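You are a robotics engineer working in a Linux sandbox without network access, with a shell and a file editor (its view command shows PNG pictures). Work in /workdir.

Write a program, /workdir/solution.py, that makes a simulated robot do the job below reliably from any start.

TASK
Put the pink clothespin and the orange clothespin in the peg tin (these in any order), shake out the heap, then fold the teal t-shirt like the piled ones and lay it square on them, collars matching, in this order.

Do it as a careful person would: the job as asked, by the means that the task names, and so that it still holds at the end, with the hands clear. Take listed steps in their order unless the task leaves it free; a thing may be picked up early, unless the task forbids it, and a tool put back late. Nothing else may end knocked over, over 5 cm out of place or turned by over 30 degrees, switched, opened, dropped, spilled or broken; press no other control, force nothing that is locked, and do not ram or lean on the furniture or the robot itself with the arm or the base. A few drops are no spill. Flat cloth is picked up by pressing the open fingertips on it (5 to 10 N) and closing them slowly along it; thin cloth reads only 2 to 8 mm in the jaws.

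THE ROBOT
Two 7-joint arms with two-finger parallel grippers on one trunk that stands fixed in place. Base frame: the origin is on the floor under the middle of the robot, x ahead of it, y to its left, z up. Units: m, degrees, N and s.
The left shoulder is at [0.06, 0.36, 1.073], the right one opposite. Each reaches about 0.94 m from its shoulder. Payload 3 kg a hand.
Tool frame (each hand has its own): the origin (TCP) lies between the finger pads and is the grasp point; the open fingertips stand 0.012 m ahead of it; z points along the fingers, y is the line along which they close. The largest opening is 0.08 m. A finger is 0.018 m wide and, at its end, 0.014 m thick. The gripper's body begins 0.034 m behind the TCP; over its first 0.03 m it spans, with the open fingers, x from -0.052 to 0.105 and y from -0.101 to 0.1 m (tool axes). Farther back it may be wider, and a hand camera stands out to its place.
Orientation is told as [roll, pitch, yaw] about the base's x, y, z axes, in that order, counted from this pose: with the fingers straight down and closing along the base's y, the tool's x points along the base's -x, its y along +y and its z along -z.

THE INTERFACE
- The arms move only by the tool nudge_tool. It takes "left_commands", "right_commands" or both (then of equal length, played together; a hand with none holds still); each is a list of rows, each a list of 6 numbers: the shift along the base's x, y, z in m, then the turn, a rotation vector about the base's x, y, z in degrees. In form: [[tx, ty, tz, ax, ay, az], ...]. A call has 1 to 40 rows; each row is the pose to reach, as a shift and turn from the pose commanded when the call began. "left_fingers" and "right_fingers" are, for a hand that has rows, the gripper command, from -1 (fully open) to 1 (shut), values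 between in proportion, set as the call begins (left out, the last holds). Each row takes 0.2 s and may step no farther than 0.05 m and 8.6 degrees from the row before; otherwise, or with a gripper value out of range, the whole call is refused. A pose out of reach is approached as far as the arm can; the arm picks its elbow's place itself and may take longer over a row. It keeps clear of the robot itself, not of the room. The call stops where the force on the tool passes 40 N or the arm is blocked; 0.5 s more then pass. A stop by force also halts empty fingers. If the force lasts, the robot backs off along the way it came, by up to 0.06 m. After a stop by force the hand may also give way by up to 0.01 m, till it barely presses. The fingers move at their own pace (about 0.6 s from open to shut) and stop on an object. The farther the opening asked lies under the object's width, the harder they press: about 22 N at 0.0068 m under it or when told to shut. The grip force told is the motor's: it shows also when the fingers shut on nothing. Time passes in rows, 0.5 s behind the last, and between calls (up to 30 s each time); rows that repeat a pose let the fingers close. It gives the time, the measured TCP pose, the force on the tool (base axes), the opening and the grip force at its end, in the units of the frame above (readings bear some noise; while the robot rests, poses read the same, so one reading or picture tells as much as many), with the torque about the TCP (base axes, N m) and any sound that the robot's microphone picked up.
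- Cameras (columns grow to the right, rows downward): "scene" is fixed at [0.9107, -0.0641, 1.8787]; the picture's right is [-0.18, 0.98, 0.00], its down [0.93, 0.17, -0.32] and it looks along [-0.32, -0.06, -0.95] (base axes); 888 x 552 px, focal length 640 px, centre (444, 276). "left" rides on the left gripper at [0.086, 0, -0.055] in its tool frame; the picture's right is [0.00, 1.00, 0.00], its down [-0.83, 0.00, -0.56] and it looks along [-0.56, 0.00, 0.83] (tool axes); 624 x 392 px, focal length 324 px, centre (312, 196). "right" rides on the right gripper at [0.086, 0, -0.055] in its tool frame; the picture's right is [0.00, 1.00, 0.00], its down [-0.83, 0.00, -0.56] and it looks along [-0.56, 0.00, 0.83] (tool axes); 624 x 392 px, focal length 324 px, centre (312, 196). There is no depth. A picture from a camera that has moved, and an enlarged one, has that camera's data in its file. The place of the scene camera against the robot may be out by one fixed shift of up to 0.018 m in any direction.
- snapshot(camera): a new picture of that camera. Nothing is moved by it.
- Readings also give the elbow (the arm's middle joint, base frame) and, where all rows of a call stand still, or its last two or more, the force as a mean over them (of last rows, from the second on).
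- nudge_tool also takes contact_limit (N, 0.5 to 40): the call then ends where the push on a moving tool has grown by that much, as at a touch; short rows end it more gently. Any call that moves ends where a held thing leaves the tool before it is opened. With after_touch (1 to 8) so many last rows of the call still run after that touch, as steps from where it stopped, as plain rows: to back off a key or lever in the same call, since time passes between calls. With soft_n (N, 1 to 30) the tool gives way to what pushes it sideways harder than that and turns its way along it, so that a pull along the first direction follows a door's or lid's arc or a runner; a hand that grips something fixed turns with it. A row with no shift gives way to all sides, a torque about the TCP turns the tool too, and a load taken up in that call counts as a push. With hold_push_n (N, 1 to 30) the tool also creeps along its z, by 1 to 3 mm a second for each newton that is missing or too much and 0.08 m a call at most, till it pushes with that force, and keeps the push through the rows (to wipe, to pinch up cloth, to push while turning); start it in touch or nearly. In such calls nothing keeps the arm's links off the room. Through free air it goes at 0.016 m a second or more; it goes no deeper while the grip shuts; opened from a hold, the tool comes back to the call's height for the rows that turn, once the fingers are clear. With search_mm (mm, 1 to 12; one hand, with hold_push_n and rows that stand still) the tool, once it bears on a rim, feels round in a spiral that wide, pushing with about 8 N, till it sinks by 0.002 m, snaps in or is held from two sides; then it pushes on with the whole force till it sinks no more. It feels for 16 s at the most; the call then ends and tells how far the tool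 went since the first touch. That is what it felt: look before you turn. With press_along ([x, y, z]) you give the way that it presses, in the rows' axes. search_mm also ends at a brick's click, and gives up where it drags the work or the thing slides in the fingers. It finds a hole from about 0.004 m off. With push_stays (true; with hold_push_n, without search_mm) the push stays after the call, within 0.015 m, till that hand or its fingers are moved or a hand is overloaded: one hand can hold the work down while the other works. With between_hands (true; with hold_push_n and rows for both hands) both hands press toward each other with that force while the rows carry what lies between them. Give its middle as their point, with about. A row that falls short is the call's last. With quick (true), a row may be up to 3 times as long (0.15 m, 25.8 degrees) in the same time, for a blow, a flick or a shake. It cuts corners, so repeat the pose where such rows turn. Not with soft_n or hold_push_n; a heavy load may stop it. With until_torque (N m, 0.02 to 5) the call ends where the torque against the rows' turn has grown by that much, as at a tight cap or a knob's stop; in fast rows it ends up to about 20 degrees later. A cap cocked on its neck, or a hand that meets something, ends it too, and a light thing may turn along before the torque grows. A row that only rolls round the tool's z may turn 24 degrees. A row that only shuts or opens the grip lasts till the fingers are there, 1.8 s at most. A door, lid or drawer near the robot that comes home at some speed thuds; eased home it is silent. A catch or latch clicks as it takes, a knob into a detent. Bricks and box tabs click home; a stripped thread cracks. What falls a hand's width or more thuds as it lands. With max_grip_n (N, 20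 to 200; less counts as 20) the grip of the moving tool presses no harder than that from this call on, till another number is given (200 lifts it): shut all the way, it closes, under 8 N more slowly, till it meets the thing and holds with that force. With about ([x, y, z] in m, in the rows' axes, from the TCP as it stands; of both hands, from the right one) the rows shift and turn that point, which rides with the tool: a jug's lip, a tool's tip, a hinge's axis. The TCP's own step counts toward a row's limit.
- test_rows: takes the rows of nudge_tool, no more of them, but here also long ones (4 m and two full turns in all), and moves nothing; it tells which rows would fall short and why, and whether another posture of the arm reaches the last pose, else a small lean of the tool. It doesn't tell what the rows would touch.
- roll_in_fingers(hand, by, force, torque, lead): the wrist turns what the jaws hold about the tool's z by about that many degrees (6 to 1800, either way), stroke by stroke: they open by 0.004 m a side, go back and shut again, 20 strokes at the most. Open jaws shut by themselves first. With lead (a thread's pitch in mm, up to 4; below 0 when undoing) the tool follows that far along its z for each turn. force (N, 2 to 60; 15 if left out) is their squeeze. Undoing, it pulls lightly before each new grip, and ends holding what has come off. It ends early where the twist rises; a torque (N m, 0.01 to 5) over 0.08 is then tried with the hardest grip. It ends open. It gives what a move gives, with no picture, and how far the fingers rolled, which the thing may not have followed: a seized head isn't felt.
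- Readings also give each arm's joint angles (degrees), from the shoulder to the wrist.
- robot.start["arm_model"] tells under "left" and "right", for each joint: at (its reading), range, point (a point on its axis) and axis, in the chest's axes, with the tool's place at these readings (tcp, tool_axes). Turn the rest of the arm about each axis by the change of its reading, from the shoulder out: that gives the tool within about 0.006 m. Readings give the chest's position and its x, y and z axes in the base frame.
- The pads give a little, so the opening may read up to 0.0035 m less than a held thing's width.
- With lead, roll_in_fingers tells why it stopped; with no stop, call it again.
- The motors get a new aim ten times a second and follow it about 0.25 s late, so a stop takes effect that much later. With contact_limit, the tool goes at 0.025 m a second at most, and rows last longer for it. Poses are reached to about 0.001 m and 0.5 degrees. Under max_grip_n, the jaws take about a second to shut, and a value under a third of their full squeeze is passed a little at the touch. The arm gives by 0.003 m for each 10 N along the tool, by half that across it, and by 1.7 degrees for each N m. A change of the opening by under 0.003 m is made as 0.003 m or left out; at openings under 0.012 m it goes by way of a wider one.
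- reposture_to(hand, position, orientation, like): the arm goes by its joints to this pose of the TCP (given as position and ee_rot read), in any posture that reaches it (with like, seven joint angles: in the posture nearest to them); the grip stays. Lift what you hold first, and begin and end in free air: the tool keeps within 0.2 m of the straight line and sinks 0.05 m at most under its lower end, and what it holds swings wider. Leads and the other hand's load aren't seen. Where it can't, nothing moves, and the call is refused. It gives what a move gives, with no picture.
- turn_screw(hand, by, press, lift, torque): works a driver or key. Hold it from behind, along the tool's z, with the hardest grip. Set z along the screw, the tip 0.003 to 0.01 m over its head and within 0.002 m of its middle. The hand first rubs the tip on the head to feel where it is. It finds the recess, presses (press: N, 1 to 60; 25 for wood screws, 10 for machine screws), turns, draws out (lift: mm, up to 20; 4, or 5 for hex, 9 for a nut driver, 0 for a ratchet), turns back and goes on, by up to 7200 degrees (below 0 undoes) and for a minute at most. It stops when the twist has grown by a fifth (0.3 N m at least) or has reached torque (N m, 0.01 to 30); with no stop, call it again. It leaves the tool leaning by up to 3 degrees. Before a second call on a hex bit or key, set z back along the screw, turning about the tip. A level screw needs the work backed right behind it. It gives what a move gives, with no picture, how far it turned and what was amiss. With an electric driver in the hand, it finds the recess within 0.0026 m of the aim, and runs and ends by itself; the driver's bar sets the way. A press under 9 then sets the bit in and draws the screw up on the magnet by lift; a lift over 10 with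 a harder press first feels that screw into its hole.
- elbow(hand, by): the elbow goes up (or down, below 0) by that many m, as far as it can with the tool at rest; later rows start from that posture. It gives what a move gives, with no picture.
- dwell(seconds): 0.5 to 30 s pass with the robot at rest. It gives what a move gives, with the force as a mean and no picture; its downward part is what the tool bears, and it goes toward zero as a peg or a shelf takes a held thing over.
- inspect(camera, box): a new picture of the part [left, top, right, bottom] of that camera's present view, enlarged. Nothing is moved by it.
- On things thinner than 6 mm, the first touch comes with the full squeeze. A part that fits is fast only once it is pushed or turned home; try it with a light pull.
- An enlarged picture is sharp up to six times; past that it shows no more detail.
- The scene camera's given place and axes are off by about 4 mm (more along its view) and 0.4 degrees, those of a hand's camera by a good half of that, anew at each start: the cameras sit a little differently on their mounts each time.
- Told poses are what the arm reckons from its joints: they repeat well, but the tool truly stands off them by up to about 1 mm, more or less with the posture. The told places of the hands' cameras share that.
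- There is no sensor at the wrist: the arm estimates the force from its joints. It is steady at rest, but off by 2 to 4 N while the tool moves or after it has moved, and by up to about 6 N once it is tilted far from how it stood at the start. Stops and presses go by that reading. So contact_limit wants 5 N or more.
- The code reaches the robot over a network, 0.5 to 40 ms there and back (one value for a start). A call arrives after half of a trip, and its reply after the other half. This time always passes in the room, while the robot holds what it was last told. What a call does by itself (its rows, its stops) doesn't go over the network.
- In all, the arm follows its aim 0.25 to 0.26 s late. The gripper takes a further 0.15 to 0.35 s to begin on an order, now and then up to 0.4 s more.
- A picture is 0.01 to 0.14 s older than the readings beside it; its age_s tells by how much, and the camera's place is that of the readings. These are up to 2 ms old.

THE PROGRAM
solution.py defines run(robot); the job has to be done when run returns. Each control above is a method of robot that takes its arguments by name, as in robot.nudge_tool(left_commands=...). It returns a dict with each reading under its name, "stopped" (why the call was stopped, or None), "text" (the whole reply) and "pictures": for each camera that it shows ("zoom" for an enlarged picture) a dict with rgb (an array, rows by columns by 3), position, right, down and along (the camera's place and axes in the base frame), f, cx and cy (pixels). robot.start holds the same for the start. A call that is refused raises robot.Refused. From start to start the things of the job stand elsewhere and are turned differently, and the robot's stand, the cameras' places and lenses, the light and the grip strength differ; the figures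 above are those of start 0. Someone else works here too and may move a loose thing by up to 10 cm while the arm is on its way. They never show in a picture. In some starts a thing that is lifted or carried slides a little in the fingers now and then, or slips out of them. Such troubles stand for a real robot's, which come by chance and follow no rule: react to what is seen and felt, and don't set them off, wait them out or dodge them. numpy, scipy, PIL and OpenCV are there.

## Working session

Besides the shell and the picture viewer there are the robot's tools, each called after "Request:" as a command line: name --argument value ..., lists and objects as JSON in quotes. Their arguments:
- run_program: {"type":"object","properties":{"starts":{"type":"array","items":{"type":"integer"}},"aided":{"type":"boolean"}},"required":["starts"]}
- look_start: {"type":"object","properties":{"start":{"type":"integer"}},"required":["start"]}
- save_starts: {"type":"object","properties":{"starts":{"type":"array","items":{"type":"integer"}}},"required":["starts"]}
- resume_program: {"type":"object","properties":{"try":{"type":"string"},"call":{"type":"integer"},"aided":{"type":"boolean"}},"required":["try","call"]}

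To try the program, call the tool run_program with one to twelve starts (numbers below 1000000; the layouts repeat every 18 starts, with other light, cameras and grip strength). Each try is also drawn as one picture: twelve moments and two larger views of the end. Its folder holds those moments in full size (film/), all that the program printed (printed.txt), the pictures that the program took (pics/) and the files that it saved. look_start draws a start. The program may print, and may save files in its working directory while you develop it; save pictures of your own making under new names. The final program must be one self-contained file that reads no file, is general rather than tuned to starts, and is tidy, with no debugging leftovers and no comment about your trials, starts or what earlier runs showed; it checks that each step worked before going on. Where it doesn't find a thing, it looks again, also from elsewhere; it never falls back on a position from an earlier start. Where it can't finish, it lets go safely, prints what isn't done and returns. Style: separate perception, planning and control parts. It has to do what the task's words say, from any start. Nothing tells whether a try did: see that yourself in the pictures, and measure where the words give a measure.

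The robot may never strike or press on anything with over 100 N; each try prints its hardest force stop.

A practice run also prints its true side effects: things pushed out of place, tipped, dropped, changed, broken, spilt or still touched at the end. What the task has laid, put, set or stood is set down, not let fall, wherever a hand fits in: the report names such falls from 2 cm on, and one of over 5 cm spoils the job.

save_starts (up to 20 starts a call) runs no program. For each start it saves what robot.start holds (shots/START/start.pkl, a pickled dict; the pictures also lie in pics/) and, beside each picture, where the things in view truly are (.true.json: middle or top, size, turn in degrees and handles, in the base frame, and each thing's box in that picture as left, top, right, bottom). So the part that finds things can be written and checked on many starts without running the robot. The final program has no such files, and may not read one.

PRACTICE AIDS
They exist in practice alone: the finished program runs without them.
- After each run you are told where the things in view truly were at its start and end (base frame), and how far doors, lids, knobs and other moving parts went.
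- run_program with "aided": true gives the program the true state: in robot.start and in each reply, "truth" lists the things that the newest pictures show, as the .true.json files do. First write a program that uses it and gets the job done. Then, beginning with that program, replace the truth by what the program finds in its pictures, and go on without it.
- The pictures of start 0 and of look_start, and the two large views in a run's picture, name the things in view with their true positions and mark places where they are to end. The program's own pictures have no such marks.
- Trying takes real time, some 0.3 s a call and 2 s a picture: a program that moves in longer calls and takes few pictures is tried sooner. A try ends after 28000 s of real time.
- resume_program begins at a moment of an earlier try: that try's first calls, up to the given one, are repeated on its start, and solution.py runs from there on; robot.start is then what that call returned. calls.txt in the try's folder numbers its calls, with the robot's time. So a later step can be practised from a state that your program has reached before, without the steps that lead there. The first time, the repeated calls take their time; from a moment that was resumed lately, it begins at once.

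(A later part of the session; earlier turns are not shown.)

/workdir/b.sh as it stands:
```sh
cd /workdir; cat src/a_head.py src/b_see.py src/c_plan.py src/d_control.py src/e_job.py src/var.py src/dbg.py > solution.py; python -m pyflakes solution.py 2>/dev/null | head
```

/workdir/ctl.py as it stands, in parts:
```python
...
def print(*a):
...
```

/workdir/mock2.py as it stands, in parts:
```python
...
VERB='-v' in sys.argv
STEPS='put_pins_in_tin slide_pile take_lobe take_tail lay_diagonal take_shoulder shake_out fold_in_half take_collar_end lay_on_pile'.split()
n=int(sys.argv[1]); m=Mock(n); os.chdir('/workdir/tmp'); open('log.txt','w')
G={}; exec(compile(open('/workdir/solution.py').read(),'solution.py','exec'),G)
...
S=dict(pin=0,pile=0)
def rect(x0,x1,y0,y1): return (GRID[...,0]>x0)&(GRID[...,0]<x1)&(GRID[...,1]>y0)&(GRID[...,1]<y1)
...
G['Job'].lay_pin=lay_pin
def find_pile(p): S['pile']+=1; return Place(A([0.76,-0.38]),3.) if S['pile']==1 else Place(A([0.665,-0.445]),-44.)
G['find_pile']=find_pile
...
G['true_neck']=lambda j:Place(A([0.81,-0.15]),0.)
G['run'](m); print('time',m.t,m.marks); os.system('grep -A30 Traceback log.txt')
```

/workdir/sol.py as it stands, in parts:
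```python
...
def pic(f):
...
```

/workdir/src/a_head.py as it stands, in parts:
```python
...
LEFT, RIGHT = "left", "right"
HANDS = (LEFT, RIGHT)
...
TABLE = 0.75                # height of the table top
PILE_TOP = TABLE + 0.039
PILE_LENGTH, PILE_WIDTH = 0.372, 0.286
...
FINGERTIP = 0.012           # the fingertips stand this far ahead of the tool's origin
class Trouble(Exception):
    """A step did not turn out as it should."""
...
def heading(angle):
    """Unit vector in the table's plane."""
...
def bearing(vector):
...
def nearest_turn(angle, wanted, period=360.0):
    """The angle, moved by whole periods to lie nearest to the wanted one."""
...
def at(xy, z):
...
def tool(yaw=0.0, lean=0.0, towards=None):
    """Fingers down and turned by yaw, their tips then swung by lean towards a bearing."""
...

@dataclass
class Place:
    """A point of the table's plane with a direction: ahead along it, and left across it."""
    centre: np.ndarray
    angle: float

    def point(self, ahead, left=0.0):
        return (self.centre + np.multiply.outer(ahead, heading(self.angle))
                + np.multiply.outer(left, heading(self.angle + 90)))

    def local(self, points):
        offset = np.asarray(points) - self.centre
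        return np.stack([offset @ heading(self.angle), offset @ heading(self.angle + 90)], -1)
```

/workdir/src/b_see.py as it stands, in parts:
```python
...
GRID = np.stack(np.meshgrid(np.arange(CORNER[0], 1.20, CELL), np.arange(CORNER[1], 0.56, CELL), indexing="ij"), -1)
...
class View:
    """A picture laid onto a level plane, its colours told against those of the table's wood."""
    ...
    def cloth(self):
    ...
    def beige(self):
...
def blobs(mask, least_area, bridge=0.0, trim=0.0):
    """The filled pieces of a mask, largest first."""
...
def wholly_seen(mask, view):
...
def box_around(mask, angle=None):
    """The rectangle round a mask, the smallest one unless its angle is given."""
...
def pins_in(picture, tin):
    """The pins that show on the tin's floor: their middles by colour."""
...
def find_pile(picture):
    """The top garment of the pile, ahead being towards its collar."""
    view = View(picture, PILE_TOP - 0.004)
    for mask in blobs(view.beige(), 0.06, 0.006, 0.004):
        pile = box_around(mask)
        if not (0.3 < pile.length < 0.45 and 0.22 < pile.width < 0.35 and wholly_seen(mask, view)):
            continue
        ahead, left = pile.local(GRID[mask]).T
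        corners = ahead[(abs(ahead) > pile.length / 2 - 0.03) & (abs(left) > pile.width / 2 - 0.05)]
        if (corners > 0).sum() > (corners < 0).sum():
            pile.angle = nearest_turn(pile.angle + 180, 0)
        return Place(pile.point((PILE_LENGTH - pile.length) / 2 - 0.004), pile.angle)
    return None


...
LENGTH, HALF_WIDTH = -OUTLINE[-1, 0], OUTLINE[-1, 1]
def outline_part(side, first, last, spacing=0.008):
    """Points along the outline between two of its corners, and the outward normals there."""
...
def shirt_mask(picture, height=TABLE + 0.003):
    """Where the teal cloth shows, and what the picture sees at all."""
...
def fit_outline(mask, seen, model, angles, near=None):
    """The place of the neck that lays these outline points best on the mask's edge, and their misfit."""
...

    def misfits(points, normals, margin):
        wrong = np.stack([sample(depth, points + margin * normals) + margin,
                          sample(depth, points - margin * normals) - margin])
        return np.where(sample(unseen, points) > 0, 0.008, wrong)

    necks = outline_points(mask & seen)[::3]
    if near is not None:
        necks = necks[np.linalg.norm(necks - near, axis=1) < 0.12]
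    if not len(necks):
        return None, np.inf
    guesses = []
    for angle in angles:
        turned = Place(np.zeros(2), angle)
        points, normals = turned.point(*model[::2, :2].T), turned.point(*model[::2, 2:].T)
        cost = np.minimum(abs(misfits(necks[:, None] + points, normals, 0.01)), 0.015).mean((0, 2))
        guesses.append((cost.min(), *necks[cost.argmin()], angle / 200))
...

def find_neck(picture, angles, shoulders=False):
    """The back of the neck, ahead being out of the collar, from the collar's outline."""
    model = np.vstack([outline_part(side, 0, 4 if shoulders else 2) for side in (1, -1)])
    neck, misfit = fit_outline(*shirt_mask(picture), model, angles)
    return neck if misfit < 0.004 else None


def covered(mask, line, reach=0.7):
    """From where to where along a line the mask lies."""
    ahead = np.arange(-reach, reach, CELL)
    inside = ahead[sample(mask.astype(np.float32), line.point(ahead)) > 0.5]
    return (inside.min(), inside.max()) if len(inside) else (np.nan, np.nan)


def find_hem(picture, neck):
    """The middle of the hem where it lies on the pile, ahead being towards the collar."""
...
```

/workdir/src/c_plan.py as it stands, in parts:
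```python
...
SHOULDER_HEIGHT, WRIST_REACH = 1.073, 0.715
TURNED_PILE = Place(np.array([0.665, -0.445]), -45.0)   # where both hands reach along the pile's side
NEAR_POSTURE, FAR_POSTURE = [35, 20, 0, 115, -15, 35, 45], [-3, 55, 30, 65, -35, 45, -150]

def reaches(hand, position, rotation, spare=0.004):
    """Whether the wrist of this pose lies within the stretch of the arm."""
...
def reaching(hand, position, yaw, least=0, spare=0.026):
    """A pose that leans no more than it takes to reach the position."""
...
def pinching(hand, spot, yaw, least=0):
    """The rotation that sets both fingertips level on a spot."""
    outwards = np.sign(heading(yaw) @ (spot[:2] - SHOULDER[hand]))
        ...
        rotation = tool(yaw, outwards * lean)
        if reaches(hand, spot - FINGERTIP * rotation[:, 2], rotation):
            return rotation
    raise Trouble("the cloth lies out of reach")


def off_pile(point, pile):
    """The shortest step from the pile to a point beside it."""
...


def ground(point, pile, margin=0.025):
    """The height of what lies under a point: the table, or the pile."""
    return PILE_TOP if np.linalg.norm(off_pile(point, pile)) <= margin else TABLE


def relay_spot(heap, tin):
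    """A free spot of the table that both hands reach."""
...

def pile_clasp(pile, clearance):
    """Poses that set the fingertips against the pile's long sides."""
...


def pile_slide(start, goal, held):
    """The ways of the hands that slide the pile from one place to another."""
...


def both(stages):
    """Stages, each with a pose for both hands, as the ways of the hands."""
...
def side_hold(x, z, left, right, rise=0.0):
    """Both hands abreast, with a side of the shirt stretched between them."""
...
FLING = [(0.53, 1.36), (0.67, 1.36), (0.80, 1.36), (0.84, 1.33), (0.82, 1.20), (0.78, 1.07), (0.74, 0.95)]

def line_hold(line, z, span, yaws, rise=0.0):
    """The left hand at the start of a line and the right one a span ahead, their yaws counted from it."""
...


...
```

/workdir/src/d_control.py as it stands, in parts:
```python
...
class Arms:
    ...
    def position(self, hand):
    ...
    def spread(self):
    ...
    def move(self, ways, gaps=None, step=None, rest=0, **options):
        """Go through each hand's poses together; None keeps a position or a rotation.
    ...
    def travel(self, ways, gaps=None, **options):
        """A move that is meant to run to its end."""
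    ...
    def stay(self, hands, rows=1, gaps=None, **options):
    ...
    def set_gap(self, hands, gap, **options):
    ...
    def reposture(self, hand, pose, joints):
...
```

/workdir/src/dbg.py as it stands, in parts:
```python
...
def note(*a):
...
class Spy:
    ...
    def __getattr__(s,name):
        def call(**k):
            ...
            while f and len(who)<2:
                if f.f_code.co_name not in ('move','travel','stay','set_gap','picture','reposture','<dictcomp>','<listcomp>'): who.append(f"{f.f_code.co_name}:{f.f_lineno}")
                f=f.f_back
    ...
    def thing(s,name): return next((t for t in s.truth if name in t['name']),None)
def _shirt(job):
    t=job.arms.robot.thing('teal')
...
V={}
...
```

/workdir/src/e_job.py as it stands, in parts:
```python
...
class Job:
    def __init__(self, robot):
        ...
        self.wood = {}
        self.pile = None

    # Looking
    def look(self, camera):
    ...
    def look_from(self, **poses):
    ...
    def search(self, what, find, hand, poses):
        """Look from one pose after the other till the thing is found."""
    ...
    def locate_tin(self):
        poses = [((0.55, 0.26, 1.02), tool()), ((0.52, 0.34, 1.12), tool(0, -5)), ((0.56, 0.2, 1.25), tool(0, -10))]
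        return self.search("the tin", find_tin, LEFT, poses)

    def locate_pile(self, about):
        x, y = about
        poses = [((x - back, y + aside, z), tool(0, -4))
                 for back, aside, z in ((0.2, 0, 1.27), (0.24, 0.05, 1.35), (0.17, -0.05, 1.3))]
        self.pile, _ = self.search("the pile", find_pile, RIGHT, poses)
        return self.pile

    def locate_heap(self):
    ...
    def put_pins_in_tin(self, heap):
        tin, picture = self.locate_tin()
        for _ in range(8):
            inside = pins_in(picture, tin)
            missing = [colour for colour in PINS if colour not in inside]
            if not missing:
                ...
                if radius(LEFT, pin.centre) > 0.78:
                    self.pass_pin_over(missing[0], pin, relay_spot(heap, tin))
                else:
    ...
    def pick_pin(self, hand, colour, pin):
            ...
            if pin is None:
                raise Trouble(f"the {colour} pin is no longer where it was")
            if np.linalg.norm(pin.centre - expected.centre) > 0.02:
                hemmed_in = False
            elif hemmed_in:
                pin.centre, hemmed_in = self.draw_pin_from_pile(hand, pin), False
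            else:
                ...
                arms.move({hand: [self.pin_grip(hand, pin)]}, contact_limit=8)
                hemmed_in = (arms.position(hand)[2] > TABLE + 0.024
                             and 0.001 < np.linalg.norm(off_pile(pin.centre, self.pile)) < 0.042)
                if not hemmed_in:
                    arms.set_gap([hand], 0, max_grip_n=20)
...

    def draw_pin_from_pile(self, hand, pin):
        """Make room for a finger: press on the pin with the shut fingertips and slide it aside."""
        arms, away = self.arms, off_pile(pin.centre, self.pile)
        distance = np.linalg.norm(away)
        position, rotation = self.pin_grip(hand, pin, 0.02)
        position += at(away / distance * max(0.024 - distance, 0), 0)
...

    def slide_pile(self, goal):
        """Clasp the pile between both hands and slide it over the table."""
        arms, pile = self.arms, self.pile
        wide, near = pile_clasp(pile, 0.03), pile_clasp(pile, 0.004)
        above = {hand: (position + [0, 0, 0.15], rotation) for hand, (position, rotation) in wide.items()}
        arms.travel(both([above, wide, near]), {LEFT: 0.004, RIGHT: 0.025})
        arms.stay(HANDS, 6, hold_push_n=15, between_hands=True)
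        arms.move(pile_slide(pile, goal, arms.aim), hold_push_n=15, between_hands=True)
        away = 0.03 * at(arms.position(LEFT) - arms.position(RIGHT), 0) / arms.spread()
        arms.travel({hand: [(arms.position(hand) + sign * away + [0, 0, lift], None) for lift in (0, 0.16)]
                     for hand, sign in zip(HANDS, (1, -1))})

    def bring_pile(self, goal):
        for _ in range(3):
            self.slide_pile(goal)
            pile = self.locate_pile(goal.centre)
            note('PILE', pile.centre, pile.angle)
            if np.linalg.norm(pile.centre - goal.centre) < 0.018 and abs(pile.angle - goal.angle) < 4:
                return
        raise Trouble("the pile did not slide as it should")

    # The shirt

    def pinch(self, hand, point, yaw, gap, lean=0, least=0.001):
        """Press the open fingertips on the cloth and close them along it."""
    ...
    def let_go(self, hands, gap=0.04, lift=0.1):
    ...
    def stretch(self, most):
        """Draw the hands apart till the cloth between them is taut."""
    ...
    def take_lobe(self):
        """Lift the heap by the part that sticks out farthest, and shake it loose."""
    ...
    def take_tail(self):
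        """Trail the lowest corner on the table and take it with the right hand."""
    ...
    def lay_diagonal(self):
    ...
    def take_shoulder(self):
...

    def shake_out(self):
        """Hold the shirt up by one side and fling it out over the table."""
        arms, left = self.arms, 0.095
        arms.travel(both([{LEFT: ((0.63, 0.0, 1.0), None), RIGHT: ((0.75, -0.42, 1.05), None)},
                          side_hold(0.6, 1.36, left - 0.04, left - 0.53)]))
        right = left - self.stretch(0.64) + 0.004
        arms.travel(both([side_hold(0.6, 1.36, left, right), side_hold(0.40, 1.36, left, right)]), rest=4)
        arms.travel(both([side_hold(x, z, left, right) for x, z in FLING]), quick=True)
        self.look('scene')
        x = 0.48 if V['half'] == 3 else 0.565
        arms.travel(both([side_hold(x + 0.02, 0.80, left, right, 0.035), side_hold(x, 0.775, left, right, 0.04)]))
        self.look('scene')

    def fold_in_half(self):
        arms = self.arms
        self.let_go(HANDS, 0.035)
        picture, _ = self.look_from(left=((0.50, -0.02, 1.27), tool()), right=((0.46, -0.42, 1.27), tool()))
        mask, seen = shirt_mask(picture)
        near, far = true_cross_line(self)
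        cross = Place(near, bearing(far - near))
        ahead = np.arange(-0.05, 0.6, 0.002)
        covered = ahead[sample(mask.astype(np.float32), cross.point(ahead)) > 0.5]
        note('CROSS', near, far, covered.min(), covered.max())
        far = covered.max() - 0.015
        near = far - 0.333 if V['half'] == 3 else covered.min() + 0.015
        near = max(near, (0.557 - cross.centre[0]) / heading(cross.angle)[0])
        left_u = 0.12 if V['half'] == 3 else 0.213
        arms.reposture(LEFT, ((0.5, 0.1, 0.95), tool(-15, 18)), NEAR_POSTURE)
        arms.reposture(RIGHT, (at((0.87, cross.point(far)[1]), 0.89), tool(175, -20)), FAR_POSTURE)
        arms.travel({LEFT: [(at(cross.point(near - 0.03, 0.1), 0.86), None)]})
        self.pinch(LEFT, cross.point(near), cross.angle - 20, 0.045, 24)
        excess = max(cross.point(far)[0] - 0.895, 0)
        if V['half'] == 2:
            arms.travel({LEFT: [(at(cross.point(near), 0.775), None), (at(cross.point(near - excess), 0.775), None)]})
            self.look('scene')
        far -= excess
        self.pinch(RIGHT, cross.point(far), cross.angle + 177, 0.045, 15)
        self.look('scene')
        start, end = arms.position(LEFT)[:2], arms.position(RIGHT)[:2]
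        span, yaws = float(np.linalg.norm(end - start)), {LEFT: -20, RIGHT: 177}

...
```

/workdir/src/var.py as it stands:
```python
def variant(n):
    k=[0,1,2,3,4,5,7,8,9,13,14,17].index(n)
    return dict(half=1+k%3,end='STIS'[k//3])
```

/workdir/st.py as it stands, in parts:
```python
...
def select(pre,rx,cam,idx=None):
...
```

View /workdir/tmp/a1.jpg

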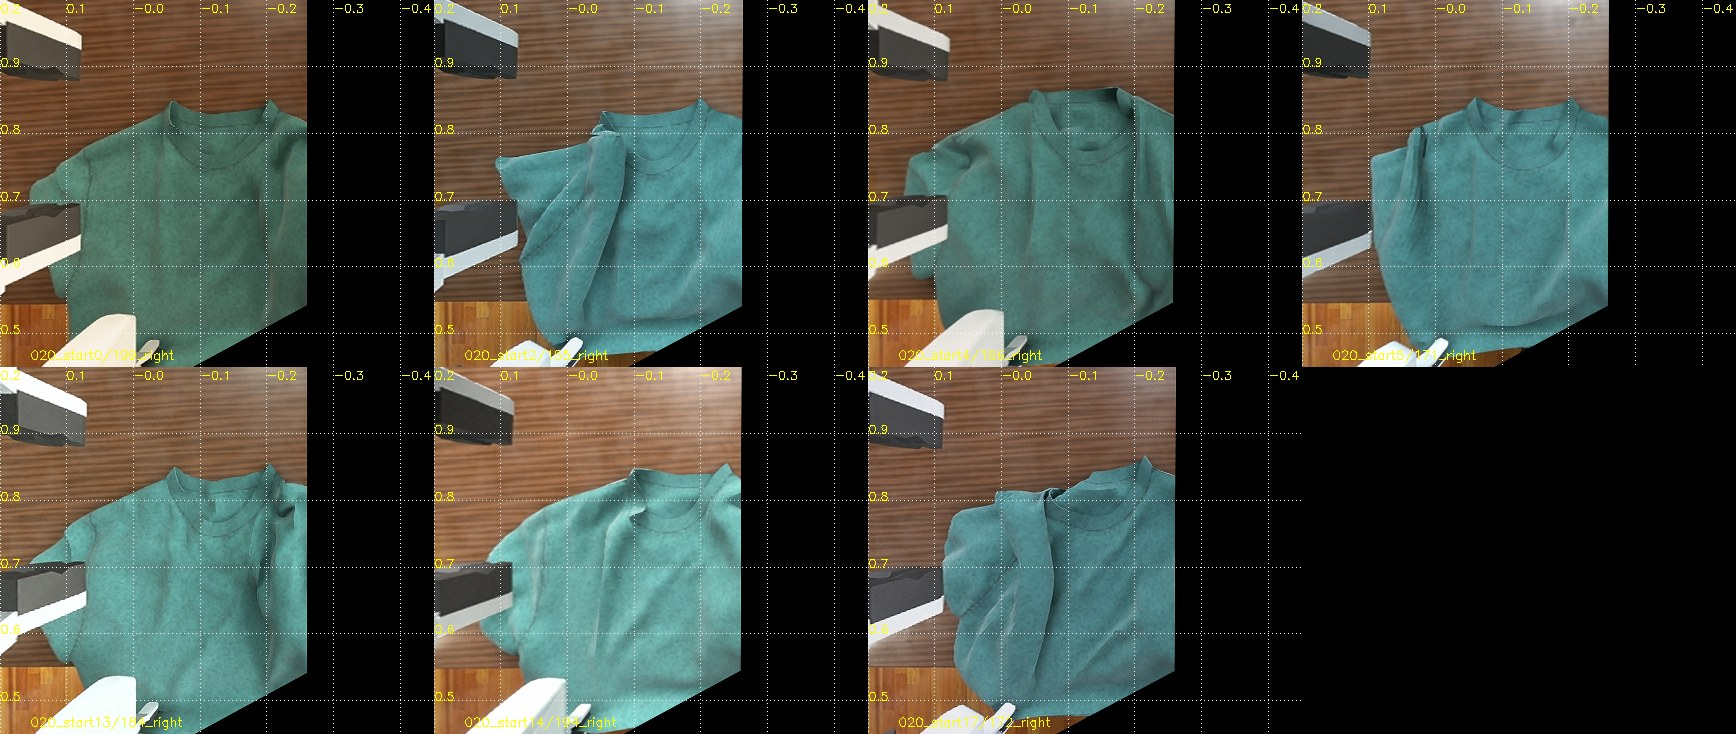

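View /workdir/tmp/a2.jpg

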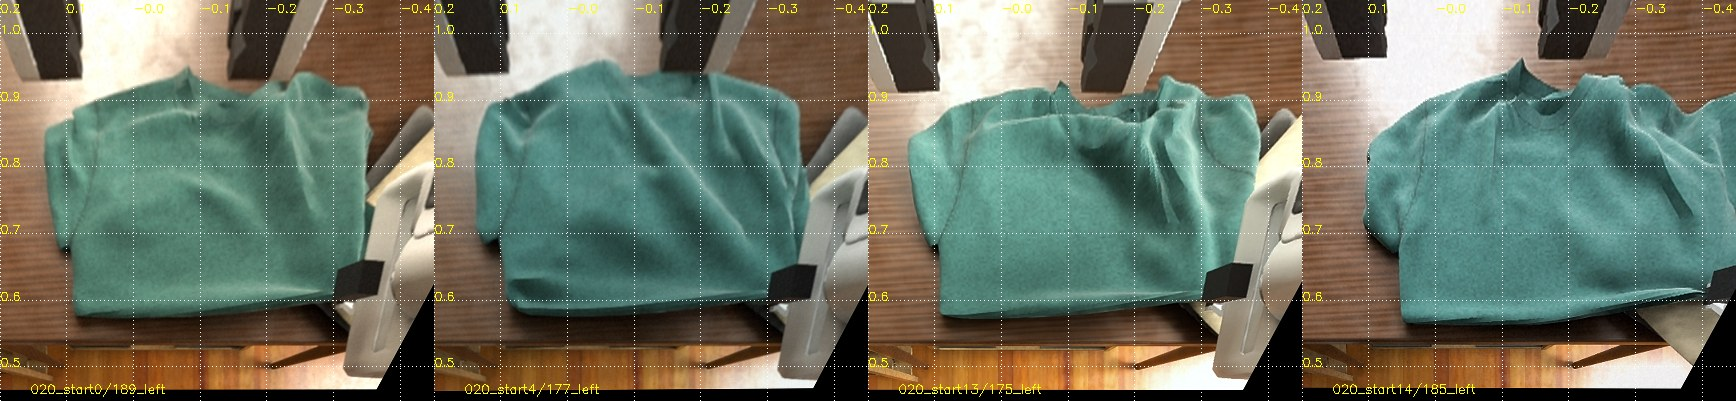

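```bash
cd /workdir && cat > t_neck.py <<'E'
from sol import *
from st import select
import sys,time
pre=sys.argv[1]
for f,c,t in select(pre,'take_collar_end','right',[0]):
    T=[v for k,v in t.items() if 'teal' in k][0]
    m,s=shirt_mask(pic(f),TABLE+0.006); out=[]
    for model in (np.vstack([outline_part(1,0,2),outline_part(-1,0,2)]),np.vstack([outline_part(1,0,4)[:-6],outline_part(-1,0,2)])):
        n,e=fit_outline(m,s,model,np.arange(-20,21,5.)); out.append(f'{n.centre.round(3)} {n.angle:.1f} {e:.4f} edge {covered(m,Place(n.point(0,0.115),n.angle),0.1)[1]:.3f}')
    print(f[5:17],np.round(T['neck'][:2],3),*out,np.round(np.array(T['own_corners'])[:2,:2],3).tolist())
E
python t_neck.py '020_*'; sed -n 1,60p kin.py; cat clear.py
```

```text
020_start0/p [ 0.834 -0.131] [ 0.828 -0.132] 0.6 0.0012 edge -0.010 [ 0.827 -0.135] 0.7 0.0015 edge -0.008 [[0.726, 0.067], [0.697, -0.235]]
020_start2/p [ 0.829 -0.122] [ 0.826 -0.131] 6.8 0.0017 edge -0.030 [ 0.828 -0.145] 11.1 0.0029 edge -0.028 [[0.759, 0.035], [0.73, -0.346]]
020_start4/p [ 0.865 -0.118] [0.819 0.012] 23.5 0.0032 edge nan [ 0.83  -0.247] -20.6 0.0041 edge -0.008 [[0.714, 0.059], [0.728, -0.316]]
020_start5/p [ 0.836 -0.135] [ 0.833 -0.131] -0.2 0.0012 edge -0.010 [ 0.833 -0.135] 0.1 0.0018 edge -0.006 [[0.758, 0.048], [0.734, -0.33]]
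020_start13/ [ 0.831 -0.132] [ 0.83  -0.135] 3.6 0.0013 edge -0.004 [ 0.83  -0.134] 1.9 0.0019 edge -0.008 [[0.71, 0.082], [0.725, -0.257]]
020_start14/ [ 0.839 -0.184] [ 0.836 -0.171] -1.2 0.0022 edge -0.020 [ 0.836 -0.183] 1.7 0.0029 edge -0.008 [[0.747, 0.019], [0.723, -0.324]]
020_start17/ [ 0.844 -0.149] [ 0.813 -0.082] 12.6 0.0016 edge 0.000 [ 0.812 -0.079] 10.3 0.0035 edge -0.004 [[0.745, -0.002], [0.731, -0.344]]
import numpy as np, pickle
from scipy.spatial.transform import Rotation as Rot
from scipy.optimize import least_squares
from ctl import rpy, frame
M=pickle.load(open('/workdir/shots/0/start.pkl','rb'))['arm_model']
CH=np.array([0,0,1.073])
def rod(a,t):
    K=np.array([[0,-a[2],a[1]],[a[2],0,-a[0]],[-a[1],a[0],0]]); return np.eye(3)+np.sin(t)*K+(1-np.cos(t))*K@K
def fk(h,q,full=False):
    m=M[h]; R=np.eye(3); t=np.zeros(3); pts=[]; axs=[]
    for i in range(7):
        a=np.array(m['axis'][i]); a/=np.linalg.norm(a); p=np.array(m['point'][i])
        pts.append(R@p+t+CH); axs.append(R@a)
        Ri=rod(a,np.radians(q[i]-m['at'][i])); t=t+R@(p-Ri@p); R=R@Ri
    P=R@np.array(m['tcp'])+t+CH; T=R@np.array(m['tool_axes']).T
    return (P,T,np.array(pts),np.array(axs)) if full else (P,T)
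def ik(h,p,R,q0=None,it=60):
    m=M[h]; q=np.array(m['at'] if q0 is None else q0,float); lo,hi=np.array(m['range']).T
    for _ in range(it):
        P,T,pts,axs=fk(h,q,True)
        e=np.r_[np.array(p)-P,0.3*Rot.from_matrix(R@T.T).as_rotvec()]
        if np.linalg.norm(e)<2e-4: break
        J=np.vstack([np.cross(axs,P-pts).T,0.3*axs.T])
        free=np.ones(7,bool)
        for _ in range(2):
            Jf=J*free; dq=np.degrees(Jf.T@np.linalg.solve(Jf@Jf.T+1e-4*np.eye(6),e))
            free&=~(((q>=hi-1e-6)&(dq>0))|((q<=lo+1e-6)&(dq<0)))
        dq*=min(1,10/max(1e-9,np.abs(dq).max()))
        q=np.clip(q+dq,lo,hi)
    return q,np.linalg.norm(e[:3]),np.degrees(np.linalg.norm(e[3:])/0.3)
def follow(h,way,q0=None,verbose=True):
    q=np.array(M[h]['at'] if q0 is None else q0,float)
    for p,R in way:
        P,T=fk(h,q); rv=Rot.from_matrix(R@T.T).as_rotvec(); worst=0
        for i in range(1,11):
            q,e,a=ik(h,P+(np.array(p)-P)*i/10,Rot.from_rotvec(rv*i/10).as_matrix()@T,q); worst=max(worst,e)
        if verbose: print(h,np.round(p,2),'q',np.round(q),'err %.3f %.1f worst %.3f'%(e,a,worst))
    return q
def ik3(h,p,R,q3=0,yaw=None):
    """posture with joint 3 held"""
    sh=np.array([0.06,0.36 if h=='left' else -0.36]); az=-np.degrees(np.arctan2(*(np.array(p[:2])-sh)[::-1]))
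    best=None
    for q7 in (-150,-60,30,100):
        def f(x):
            P,T=fk(h,np.insert(x,2,q3)); return np.r_[P-p,0.3*Rot.from_matrix(R@T.T).as_rotvec()]
        lo,hi=np.delete(np.array(M[h]['range']),2,0).T
        r=least_squares(f,np.clip([az,20,100,0,50,q7],lo+1,hi-1),bounds=(lo,hi))
        k=r.cost*1e6+abs(r.x[3])/100
        if best is None or k<best[0]: best=(k,np.insert(r.x,2,q3))
    return best[1]
from kin import *
def segs(h,q):
    P,T,pts,axs=fk(h,q,True)
    return [pts[1],pts[3],pts[5],pts[6],P-0.10*T[:,2],P]
def clearance(ql,qr):
    def dense(S): return np.array([a+(b-a)*t for a,b in zip(S,S[1:]) for t in np.linspace(0,1,8)])
    A,B=dense(segs('left',ql)),dense(segs('right',qr)); D=np.linalg.norm(A[:,None]-B[None],axis=2); i,j=np.unravel_index(D.argmin(),D.shape)
    return round(D.min(),3),i//8,j//8
```

```bash
cd /workdir && mkdir -p old && cp -r src old/src020 && python - <<'E'
s=open('src/a_head.py').read()
s=s.rstrip('\n')+'''


@dataclass
class Box(Place):
    """A rectangle about a place, its length running ahead."""
    length: float
    width: float

    def step_to(self, point):
        """The shortest step from the rectangle to a point beside it."""
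        half = np.array([self.length, self.width]) / 2
        return point - self.point(*np.clip(self.local(point), -half, half))


'''
open('src/a_head.py','w').write(s)

s=open('src/b_see.py').read()
s=s.replace('''@dataclass
class Box(Place):
    """A rectangle about a place, its length running ahead."""
    length: float
    width: float


''','')
s=s.replace('''        return Place(pile.point((PILE_LENGTH - pile.length) / 2 - 0.004), pile.angle)
    return None
''','''        return Box(pile.point((PILE_LENGTH - pile.length) / 2 - 0.004), pile.angle, PILE_LENGTH, PILE_WIDTH)
    return None


def find_stack(picture, angle):
    """The pile with the folded shirt on it, its collar lying about towards this angle."""
    view = View(picture, PILE_TOP + 0.004)
    for mask in blobs(view.beige() | view.cloth(), 0.06, 0.006, 0.03)[:1]:
        stack = box_around(mask)
        if wholly_seen(mask, view):
            return Box(stack.centre, nearest_turn(stack.angle, angle, 90), PILE_LENGTH, PILE_WIDTH)
    return None
''')
s=s.replace("np.linalg.norm(necks - near, axis=1) < 0.12]","np.linalg.norm(necks - near, axis=1) < 0.05]")
i=s.index('def find_neck'); j=s.index('def covered')
s=s[:i]+'''def find_neck(picture, about, near=None):
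    """The back of the neck, from the outline of a collar that points about towards an angle."""
    model = np.vstack([outline_part(side, 0, 2) for side in (1, -1)])
    neck, misfit = fit_outline(*shirt_mask(picture, TABLE + 0.005), model, about + np.arange(-25, 26, 5), near)
    note('NECKFIT', neck and neck.centre, neck and neck.angle, misfit)
    return neck if misfit < 0.003 else None


'''+s[j:]
s+='''

def spread_width(picture, near_edge):
    """How far the shirt reaches ahead of its near edge along most of its body."""
    mask, seen = shirt_mask(picture)
    return np.percentile([covered(mask | ~seen & (GRID[..., 0] > 0.9), Place(np.array([near_edge, y]), 0.0), 0.5)[1]
                          for y in np.linspace(-0.35, 0.0, 15)], 30)
'''
open('src/b_see.py','w').write(s)

s=open('src/c_plan.py').read()
s=s.replace('''TURNED_PILE = Place(np.array([0.665, -0.445]), -45.0)   # where both hands reach along the pile's side
''','''TURNED_PILE = Place(np.array([0.658, -0.44]), -45.0)    # where both hands reach along the pile's side
TURNING_SPOT = Place(TURNED_PILE.point(-0.046), -45.0)  # nearer, so that the pile can be clasped for a turn
''')
s=s.replace('''        if reaches(hand, spot - FINGERTIP * rotation[:, 2], rotation):
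            return rotation
    raise''','''        if reaches(hand, spot - FINGERTIP * rotation[:, 2], rotation, 0.009 if lean < 24 else 0.004):
            return rotation
    raise''')
i=s.index('def off_pile'); j=s.index('def ground')
s=s[:i]+s[j:]
s=s.replace("np.linalg.norm(off_pile(point, pile))","np.linalg.norm(pile.step_to(point))")
i=s.index('def pile_clasp'); j=s.index('def pile_slide')
s=s[:i]+'''def pile_clasp(pile, ahead, clearance, above=0.0):
    """Poses that set the fingertips against the pile's long sides, the left ones shut and the right ones spread."""
    height, side = TABLE + 0.022 + above, PILE_WIDTH / 2 + 0.013 + clearance
    slant = 13 * heading(pile.angle - 90) + 11 * heading(pile.angle)
    return {LEFT: (at(pile.point(ahead, side), height), tool(pile.angle - 90, np.linalg.norm(slant), bearing(slant))),
            RIGHT: (at(pile.point(-0.105, -side), height), tool(pile.angle + 90, 18))}


def clasp_ahead(start, goal):
    """How near to the pile's middle the left hand can clasp it and still reach in both places."""
    for ahead in np.arange(-0.10, -0.16, -0.005):
        if all(reaches(LEFT, *pile_clasp(pile, ahead, -0.005)[LEFT]) for pile in (start, goal)):
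            return ahead
    return -0.16


'''+s[j:]
i=s.index('def line_hold')
s=s[:i]+'''def waist_line(neck, hem):
    """The line along which the shirt is folded across, so that its hem ends just short of its shoulders."""
    return Place(neck.centre + 0.542 * (hem.centre - neck.centre), (3 * neck.angle + hem.angle) / 4 - 90)


def line_hold(line, z, span, yaws, rise=0.0):
    """The left hand at the start of a line and the right one a span ahead, their yaws counted from it."""
    return {LEFT: reaching(LEFT, at(line.centre, z), line.angle + yaws[LEFT], 18),
            RIGHT: reaching(RIGHT, at(line.point(span), z + rise), line.angle + yaws[RIGHT], 12)}


def to_and_fro(hold):
    """The way, as (left, height) over the pile, that lays the hanging shirt with its right side folded under."""
    body = hold + 0.14
    return [(hold, 0.47), (-0.03, body + 0.04), (-0.148, body + 0.02), (-0.131, body), (hold - 0.025, 0.05),
            (hold, 0.032)]


'''
open('src/c_plan.py','w').write(s)

s=open('src/e_job.py').read()
s=s.replace("        self.pile = None\n","        self.pile = self.tin = None\n")
s=s.replace('''        return self.search("the tin", find_tin, LEFT, poses)

    def locate_pile(self, about):
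        x, y = about''','''        self.tin, picture = self.search("the tin", find_tin, LEFT, poses)
        return picture

    def locate_pile(self, about, find=find_pile):
        x, y = about''')
s=s.replace('self.search("the pile", find_pile, RIGHT, poses)','self.search("the pile", find, RIGHT, poses)')
s=s.replace('''        tin, picture = self.locate_tin()
        for _ in range(8):
            inside = pins_in(picture, tin)
''','''        for _ in range(9):
            picture = self.locate_tin()
            inside = pins_in(picture, self.tin)
''')
s=s.replace("relay_spot(heap, tin))","relay_spot(heap, self.tin))")
s=s.replace("            tin, picture = self.locate_tin()\n","")
s=s.replace('''                raise Trouble(f"the {colour} pin is no longer where it was")
            if np''','''                raise Trouble(f"the {colour} pin is no longer where it was")
            away = min((thing.step_to(pin.centre) for thing in (self.pile, self.tin)), key=np.linalg.norm)
            if np''')
s=s.replace("self.draw_pin_from_pile(hand, pin), False","self.draw_pin_aside(hand, pin, away), False")
s=s.replace('''                hemmed_in = (arms.position(hand)[2] > TABLE + 0.024
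                             and 0.001 < np.linalg.norm(off_pile(pin.centre, self.pile)) < 0.042)
''','''                hemmed_in = arms.position(hand)[2] > TABLE + 0.024 and 0.001 < np.linalg.norm(away) < 0.042
''')
s=s.replace('''    def draw_pin_from_pile(self, hand, pin):
        """Make room for a finger: press on the pin with the shut fingertips and slide it aside."""
        arms, away = self.arms, off_pile(pin.centre, self.pile)
        distance = np.linalg.norm(away)
''','''    def draw_pin_aside(self, hand, pin, away):
        """Make room for a finger: press on the pin with the shut fingertips and slide it from its neighbour."""
        arms, distance = self.arms, np.linalg.norm(away)
''')
i=s.index('    def slide_pile'); j=s.index('    # The shirt')
s=s[:i]+'''    def slide_pile(self, goal):
        """Clasp the pile between both hands and slide it over the table."""
        arms, pile = self.arms, self.pile
        ahead = clasp_ahead(pile, goal)
        note('CLASP', ahead)
        arms.travel(both([pile_clasp(pile, ahead, 0.03, above) for above in (0.15, 0.025)]), {LEFT: 0.004, RIGHT: 0.08})
        arms.travel(both([pile_clasp(pile, ahead, clearance) for clearance in (0.03, 0.004)]), step=0.013)
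        arms.stay(HANDS, 6, hold_push_n=20, between_hands=True)
        arms.move(pile_slide(pile, goal, arms.aim), hold_push_n=20, between_hands=True)
        away = 0.03 * at(arms.position(LEFT) - arms.position(RIGHT), 0) / arms.spread()
        arms.travel({hand: [(arms.position(hand) + sign * away + [0, 0, lift], None) for lift in (0.003, 0.16)]
                     for hand, sign in zip(HANDS, (1, -1))})

    def bring_pile(self, goal, slack=0.018, turn=4.0, find=find_pile):
        for _ in range(3):
            self.slide_pile(goal)
            pile = self.locate_pile(goal.centre, find)
            note('PILE', pile.centre, pile.angle)
            if np.linalg.norm(pile.centre - goal.centre) < slack and abs(pile.angle - goal.angle) < turn:
                return
        raise Trouble("the pile did not slide as it should")

'''+s[j:]
i=s.index('    def shake_out')
s=s[:i]+'''    def shake_out(self):
        """Hold the shirt up by one side and fling it out over the table till it lies spread."""
        arms, left, edge = self.arms, 0.095, 0.535
        arms.travel(both([{LEFT: ((0.63, 0.0, 1.0), None), RIGHT: ((0.75, -0.42, 1.05), None)},
                          side_hold(0.6, 1.36, left - 0.04, left - 0.53)]))
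        right = left - self.stretch(0.64) + 0.004
        fling = [(x + V['ahead'] * min(k / 2, 1), z) for k, (x, z) in enumerate(FLING)]
        fling[3:3] = [((fling[2][0] + fling[3][0]) / 2, 1.35)] * V['delay']
        for _ in range(3):
            arms.travel(both([side_hold(0.6, 1.36, left, right), side_hold(0.40, 1.36, left, right)]), rest=4)
            arms.travel(both([side_hold(x, z, left, right) for x, z in fling]), quick=True)
            peek(self)
            arms.travel(both([side_hold(edge + 0.02, 0.80, left, right, 0.035), side_hold(edge, 0.775, left, right, 0.04)]))
            width = spread_width(self.look("scene"), edge)
            note('WIDTH', width)
            if width > 0.405:
                break
        self.let_go(HANDS, 0.035)

    def take_waist(self):
        """Pinch the spread shirt at both sides; gives how far inside its near edge the left hand holds it."""
        arms = self.arms
        over_collar, over_hem = self.look_from(left=((0.50, -0.02, 1.27), tool()), right=((0.46, -0.42, 1.27), tool()))
        neck = find_neck(over_collar, 90)
        hem = neck and find_hem(over_hem, neck)
        if hem is None:
            raise Trouble("the shirt does not lie spread out")
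        waist = waist_line(neck, hem)
        edges = np.array(covered(shirt_mask(over_collar)[0], waist))
        near, far = np.clip(edges + [0.015, -0.015], *(np.array([0.557, 0.895]) - waist.centre[0]) / heading(waist.angle)[0])
        note('CROSS', waist.centre, waist.angle, hem.centre, hem.angle, edges, near, far)
        arms.reposture(LEFT, ((0.5, 0.1, 0.95), tool(-15, 18)), NEAR_POSTURE)
        arms.reposture(RIGHT, (at((0.87, waist.point(far)[1]), 0.89), tool(175, -20)), FAR_POSTURE)
        arms.travel({LEFT: [(at(waist.point(near - 0.03, 0.1), 0.86), None)]})
        self.pinch(LEFT, waist.point(near), waist.angle - 20, 0.045, 24)
        self.pinch(RIGHT, waist.point(far), waist.angle + 177, 0.045, 15)
        return near - edges[0]

    def lay_doubled(self, inset):
        """Lift the shirt by its waist, so that it hangs doubled, and lay it down with the collar on top."""
        arms = self.arms
        start, end = arms.position(LEFT)[:2], arms.position(RIGHT)[:2]
        span, yaws = float(np.linalg.norm(end - start)), {LEFT: -20, RIGHT: 177}

        def hold(x, y, z, angle=-90, rise=0.0):
            return line_hold(Place(Place(np.array([x, y]), angle).point(-span / 2), angle), z, span, yaws, rise)

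        middle = 0.075 - inset - span / 2
        arms.travel(both([hold(*(start + end) / 2, 0.92, -8), hold(0.70, -0.14, 1.19, -35), hold(0.74, middle, 1.19, -75)]))
        note('SPAN', span)
        span = self.stretch(span + 0.04) - 0.012
        arms.travel(both([hold(0.915, middle, 1.16)]), rest=2)
        arms.travel(both([hold(0.915, middle, 1.135), hold(0.80, middle, 1.05), hold(0.585, middle, 0.80, rise=0.025),
                          hold(0.575, middle, 0.775, rise=0.04)]), step=0.035)
        peek(self)

    def take_fold_end(self):
        """The left hand takes the fold where the side is to be turned under, and both draw the shirt nearer."""
        arms = self.arms
        held = Place(arms.position(LEFT)[:2], 0.0)
        self.let_go([LEFT], 0.035)
        mask, _ = shirt_mask(self.look_from(left=((0.53, -0.02, 1.12), tool()))[0], TABLE + 0.005)
        side = covered(mask, Place(held.point(0.05), 90.0), 0.1)[1] - HALF_WIDTH + V['hold']
        fold = covered(mask, Place(held.point(0, side), 0.0), 0.1)[0]
        note('FOLDEDGE', held.centre, fold, side)
        if not abs(fold) < 0.05:
            raise Trouble("the shirt does not lie doubled")
        inside, yaw, gap = {'S': (0.004, -90, 0.035), 'T': (0.012, 0, 0.04)}[V['fold']]
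        self.pinch(LEFT, held.point(fold + inside, side), yaw, gap)
        left, right = arms.position(LEFT), arms.aim[RIGHT][0]
        arms.travel({LEFT: [(at(left, 0.772), None), ((0.485, left[1], 0.778), None)],
                     RIGHT: [(None, None), (right + [0.485 - left[0], 0, 0], None)]})
        self.let_go([RIGHT], 0.04)
        return yaw

    def take_collar_end(self):
        """The right hand pinches the shoulder together with the hem that lies under it."""
        arms = self.arms
        line = Place(arms.position(LEFT)[:2], 0.0)
        arms.travel({RIGHT: [((0.66, -0.30, 1.02), tool(90)), ((0.78, -0.26, 1.03), tool(90))]}, rest=1)
        picture = self.look(RIGHT)
        neck = find_neck(picture, 0, line.point(0.335, -V['hold']))
        if neck is None:
            neck = Place(line.point(covered(shirt_mask(picture)[0], line)[1] + 0.01, -V['hold']), 0.0)
        ahead, aside, yaw, gap = {'A': (-0.0575, 0, 90, 0.055), 'B': (-0.055, 0, 90, 0.07), 'T': (-0.06, 0.007, 180, 0.04)}[V['end']]
        self.pinch(RIGHT, neck.point(ahead, V['hold'] + aside), yaw, gap)
        note('ENDGAP', arms.gap(RIGHT))
        return yaw

    def lay_on_pile(self, yaws):
        """Lift the doubled shirt along its left side and lay it on the pile, both sides going under."""
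        arms, pile, hold = self.arms, self.pile, V['hold']
        start, end = arms.position(LEFT)[:2], arms.position(RIGHT)[:2]
        span, ahead = float(np.linalg.norm(end - start)), {'S': -0.163, 'T': -0.170}[V['fold']]
        arms.travel(both([line_hold(Place(start, bearing(end - start)), 0.92, span, yaws),
                          line_hold(Place(np.array([0.55, -0.14]), -25), 1.29, span, yaws),
                          line_hold(Place(pile.point(ahead, hold), pile.angle), 1.29, span, yaws)]))
        note('SPAN', span)
        span = self.stretch(span + 0.04) - 0.01
        stages = [line_hold(Place(pile.point(ahead, left), pile.angle), PILE_TOP + height, span, yaws)
                  for left, height in to_and_fro(hold)]
        arms.travel(both(stages[:1]), rest=1)
        peek(self)
        arms.travel(both(stages[1:]), step=0.035)
        peek(self)
        arms.set_gap(HANDS, 0.045)
        arms.travel({hand: [(arms.position(hand) + at(sign * heading(pile.angle), lift), None) for lift in (0, 0.14)]
                     for hand, sign in zip(HANDS, (-0.035, 0.035))})
        arms.travel({LEFT: [((0.5, 0.1, 1.1), tool(-60))], RIGHT: [((0.65, -0.45, 1.15), tool(20))]}, quick=True)
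        self.look_from(right=((0.48, -0.44, 1.25), tool(0, -4)))
        peek(self)


def run(robot):
    job = Job(robot)
    job.look("scene")
    heap = job.locate_heap()
    job.locate_pile((0.76, -0.38))
    job.put_pins_in_tin(heap)
    home = job.locate_pile(job.pile.centre)
    job.bring_pile(TURNING_SPOT, 0.03, 5)
    job.bring_pile(TURNED_PILE)
    job.take_lobe()
    job.take_tail()
    job.lay_diagonal()
    job.take_shoulder()
    job.shake_out()
    job.lay_doubled(job.take_waist())
    job.lay_on_pile({LEFT: job.take_fold_end(), RIGHT: job.take_collar_end()})
    job.bring_pile(home, 0.025, 10, lambda picture: find_stack(picture, job.pile.angle / 2))
    peek(job)
'''
open('src/e_job.py','w').write(s)

open('src/var.py','w').write('''def variant(n):
    k=[0,1,2,3,4,5,7,8,9,13,14,17].index(n)
    fold,end=['SA','TT','SB','TA'][k//3]
    return dict(ahead=[0,0.04,0][k%3],delay=[0,0,1][k%3],fold=fold,end=end,hold=0.128 if fold+end=='TT' else 0.117)
''')
s=open('src/dbg.py').read()
i=s.index('def _shirt'); j=s.index('V={}')
s=s[:i]+"def peek(job): job.look('scene')\n"+s[j:]
s=s.replace("'<dictcomp>','<listcomp>')","'<dictcomp>','<listcomp>','peek')")
open('src/dbg.py','w').write(s)

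s=open('sol.py').read()
s=s.replace("import numpy as np\n","import numpy as np\ndef note(*a): pass\n",1)
open('sol.py','w').write(s)

s=open('mock2.py').read()
i=s.index("def find_pile(p)"); j=s.index("G['run'](m)")
s=s[:i]+'''def pile_now():
    return S.get('at') or Place(A([0.76,-0.38]),3.)
sp=G['Job'].slide_pile
def slide_pile(j,goal): sp(j,goal); S['at']=goal
G['Job'].slide_pile=slide_pile
def find_pile(p,*a): q=pile_now(); return Box(q.centre,q.angle,0.372,0.286)
G['find_pile']=G['find_stack']=find_pile
G['Job'].locate_pile.__defaults__=(find_pile,); G['Job'].bring_pile.__defaults__=G['Job'].bring_pile.__defaults__[:-1]+(find_pile,)
def shirt_mask(p,*a):
    st=stack()
    return (rect(0.64,0.68,-0.08,0.2) if 'take_tail' in st else rect(0.57,0.92,-0.37,0.075) if 'take_fold_end' in st else rect(0.525,0.98,-0.48,0.2)),np.ones(GRID.shape[:2],bool)
G['shirt_mask']=shirt_mask
G['fit_outline']=lambda *a,**k:(Place(A([0.72,0.187]),131.) if 'take_shoulder' in stack() else Place(A([0.76,0.14]),86.) if 'take_waist' in stack() else Place(A([0.825,-0.15]),1.),0.002)
'''+s[j:]
s=s.replace("fold_in_half take_collar_end","take_waist lay_doubled take_fold_end take_collar_end")
open('mock2.py','w').write(s)
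E
sh b.sh; for n in 0 4 8 13; do echo == $n; python mock2.py $n; done; grep -h CLASP tmp/log.txt
```

```text
== 0
{'ahead': 0, 'delay': 0, 'fold': 'S', 'end': 'A', 'hold': 0.117}
call 55 slide_pile:794 bring_pile:799 right short 0.000 dq 26 [ 0.418 -0.468  0.932] [  6. -20. -29. 165.  15.  27. -80.]
call 57 slide_pile:789 bring_pile:799 right short 0.000 dq 30 [ 0.42  -0.465  0.797] [  28.   15.  -38.  154.   84.   24. -135.]
call 61 slide_pile:794 bring_pile:799 right short 0.000 dq 25 [ 0.453 -0.503  0.932] [ 22. -15. -47. 156.  13.  28. -81.]
call 90 look_from:643 take_waist:903 left short 0.000 dq 42 [ 0.5  -0.02  1.27] [ 73.   7. -36.  82.   4.  92.  38.]
  repost left [ 30.  -1.   0. 146. -15.  18.  29.] (np.float64(0.574), np.int64(2), np.int64(4))
  repost right [  -4.   58.   25.   66.  -37.   44. -145.] (np.float64(0.413), np.int64(4), np.int64(1))
time 213.60000000000002 {'put_pins_in_tin': 2, 'slide_pile': 59, 'take_lobe': 83, 'take_tail': 100, 'lay_diagonal': 107, 'take_shoulder': 118, 'shake_out': 124, 'take_waist': 136, 'lay_doubled': 155, 'take_fold_end': 166, 'take_collar_end': 179, 'lay_on_pile': 186}
== 4
{'ahead': 0.04, 'delay': 0, 'fold': 'T', 'end': 'T', 'hold': 0.128}
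call 57 slide_pile:789 bring_pile:799 right short 0.000 dq 25 [ 0.42  -0.465  0.797] [  18.   13.  -29.  154.   82.   21. -134.]
call 90 look_from:643 take_waist:903 left short 0.000 dq 42 [ 0.5  -0.02  1.27] [108.  30. -92.  81.  31.  99.  21.]
  repost left [ 30.  -1.   0. 146. -15.  18.  29.] (np.float64(0.574), np.int64(2), np.int64(4))
  repost right [  -4.   58.   25.   66.  -37.   44. -145.] (np.float64(0.413), np.int64(4), np.int64(1))
time 207.4 {'put_pins_in_tin': 2, 'slide_pile': 56, 'take_lobe': 80, 'take_tail': 93, 'lay_diagonal': 100, 'take_shoulder': 111, 'shake_out': 117, 'take_waist': 130, 'lay_doubled': 149, 'take_fold_end': 160, 'take_collar_end': 172, 'lay_on_pile': 180}
== 8
{'ahead': 0.04, 'delay': 0, 'fold': 'S', 'end': 'B', 'hold': 0.117}
  repost left [ 30.  -1.   0. 146. -15.  18.  29.] (np.float64(0.574), np.int64(2), np.int64(4))
  repost right [  -4.   58.   25.   66.  -37.   44. -145.] (np.float64(0.413), np.int64(4), np.int64(1))
time 207.00000000000003 {'put_pins_in_tin': 2, 'slide_pile': 56, 'take_lobe': 80, 'take_tail': 93, 'lay_diagonal': 100, 'take_shoulder': 111, 'shake_out': 117, 'take_waist': 130, 'lay_doubled': 149, 'take_fold_end': 160, 'take_collar_end': 173, 'lay_on_pile': 180}
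== 13
{'ahead': 0, 'delay': 0, 'fold': 'T', 'end': 'A', 'hold': 0.117}
call 57 slide_pile:789 bring_pile:799 right short 0.000 dq 27 [ 0.42  -0.465  0.797] [  21.   14.  -32.  154.   83.   22. -135.]
call 90 look_from:643 take_waist:903 left short 0.000 dq 46 [ 0.5  -0.02  1.27] [ 87.   9. -52.  82.   7.  93.  36.]
  repost left [ 30.  -1.   0. 146. -15.  18.  29.] (np.float64(0.574), np.int64(2), np.int64(4))
  repost right [  -4.   58.   25.   66.  -37.   44. -145.] (np.float64(0.413), np.int64(4), np.int64(1))
time 205.40000000000003 {'put_pins_in_tin': 2, 'slide_pile': 56, 'take_lobe': 80, 'take_tail': 93, 'lay_diagonal': 100, 'take_shoulder': 111, 'shake_out': 117, 'take_waist': 129, 'lay_doubled': 148, 'take_fold_end': 160, 'take_collar_end': 171, 'lay_on_pile': 178}
CLASP -0.12
CLASP -0.16
CLASP -0.16
```

```bash
cd /workdir && python - <<'E'
s=open('src/b_see.py').read()
s=s.replace('''def find_stack(picture, angle):
    """The pile with the folded shirt on it, its collar lying about towards this angle."""''','''def find_stack(picture):
    """The pile with the folded shirt on it."""''')
s=s.replace("nearest_turn(stack.angle, angle, 90), PILE","stack.angle, PILE")
open('src/b_see.py','w').write(s)
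s=open('src/e_job.py').read()
s=s.replace("lambda picture: find_stack(picture, job.pile.angle / 2))","find_stack)")
open('src/e_job.py','w').write(s)
E
cat > t_w.py <<'E'
from sol import *
from st import select
for f,c,t in select('020_*','shake_out','scene',[1]):
    n=int(f.split('start')[1].split('/')[0]); x=0.48 if n in(2,5,17) else 0.565
    print(f,round(spread_width(pic(f),x),3))
for f,c,t in select('020_*','look_from.*(lay_on_pile|run)','right',None):
    s=find_stack(pic(f)); b=t.get('folded beige t-shirt'); print(f,s and (s.centre.round(3),round(s.angle,1)),b and (b['centre'],b['yaw']+90))
E
python t_w.py; sh b.sh; python mock2.py 5 | tail -2
```

```text
runs/020_start0/pics/161_scene.png 0.498
runs/020_start2/pics/128_scene.png 0.434
runs/020_start4/pics/142_scene.png 0.341
runs/020_start5/pics/143_scene.png 0.433
runs/020_start13/pics/148_scene.png 0.432
runs/020_start14/pics/157_scene.png 0.43
runs/020_start17/pics/143_scene.png 0.432
runs/020_start0/pics/213_right.png (array([ 0.642, -0.439]), -45.0) None
runs/020_start0/pics/221_right.png None None
runs/020_start2/pics/169_right.png (array([ 0.633, -0.431]), -43.0) None
runs/020_start2/pics/177_right.png (array([ 0.71, -0.41]), 5.2) None
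runs/020_start5/pics/185_right.png (array([ 0.648, -0.419]), -37.9) None
runs/020_start5/pics/193_right.png (array([ 0.758, -0.392]), 9.3) None
runs/020_start13/pics/198_right.png (array([ 0.641, -0.441]), -40.9) None
runs/020_start13/pics/206_right.png None None
runs/020_start14/pics/208_right.png (array([ 0.651, -0.43 ]), -42.3) None
runs/020_start17/pics/186_right.png (array([ 0.668, -0.435]), -45.0) None
runs/020_start17/pics/194_right.png (array([ 0.758, -0.388]), 5.6) None
  repost right [  -4.   58.   25.   66.  -37.   44. -145.] (np.float64(0.413), np.int64(4), np.int64(1))
time 207.0 {'put_pins_in_tin': 2, 'slide_pile': 56, 'take_lobe': 80, 'take_tail': 93, 'lay_diagonal': 100, 'take_shoulder': 111, 'shake_out': 117, 'take_waist': 130, 'lay_doubled': 148, 'take_fold_end': 160, 'take_collar_end': 171, 'lay_on_pile': 179}
```

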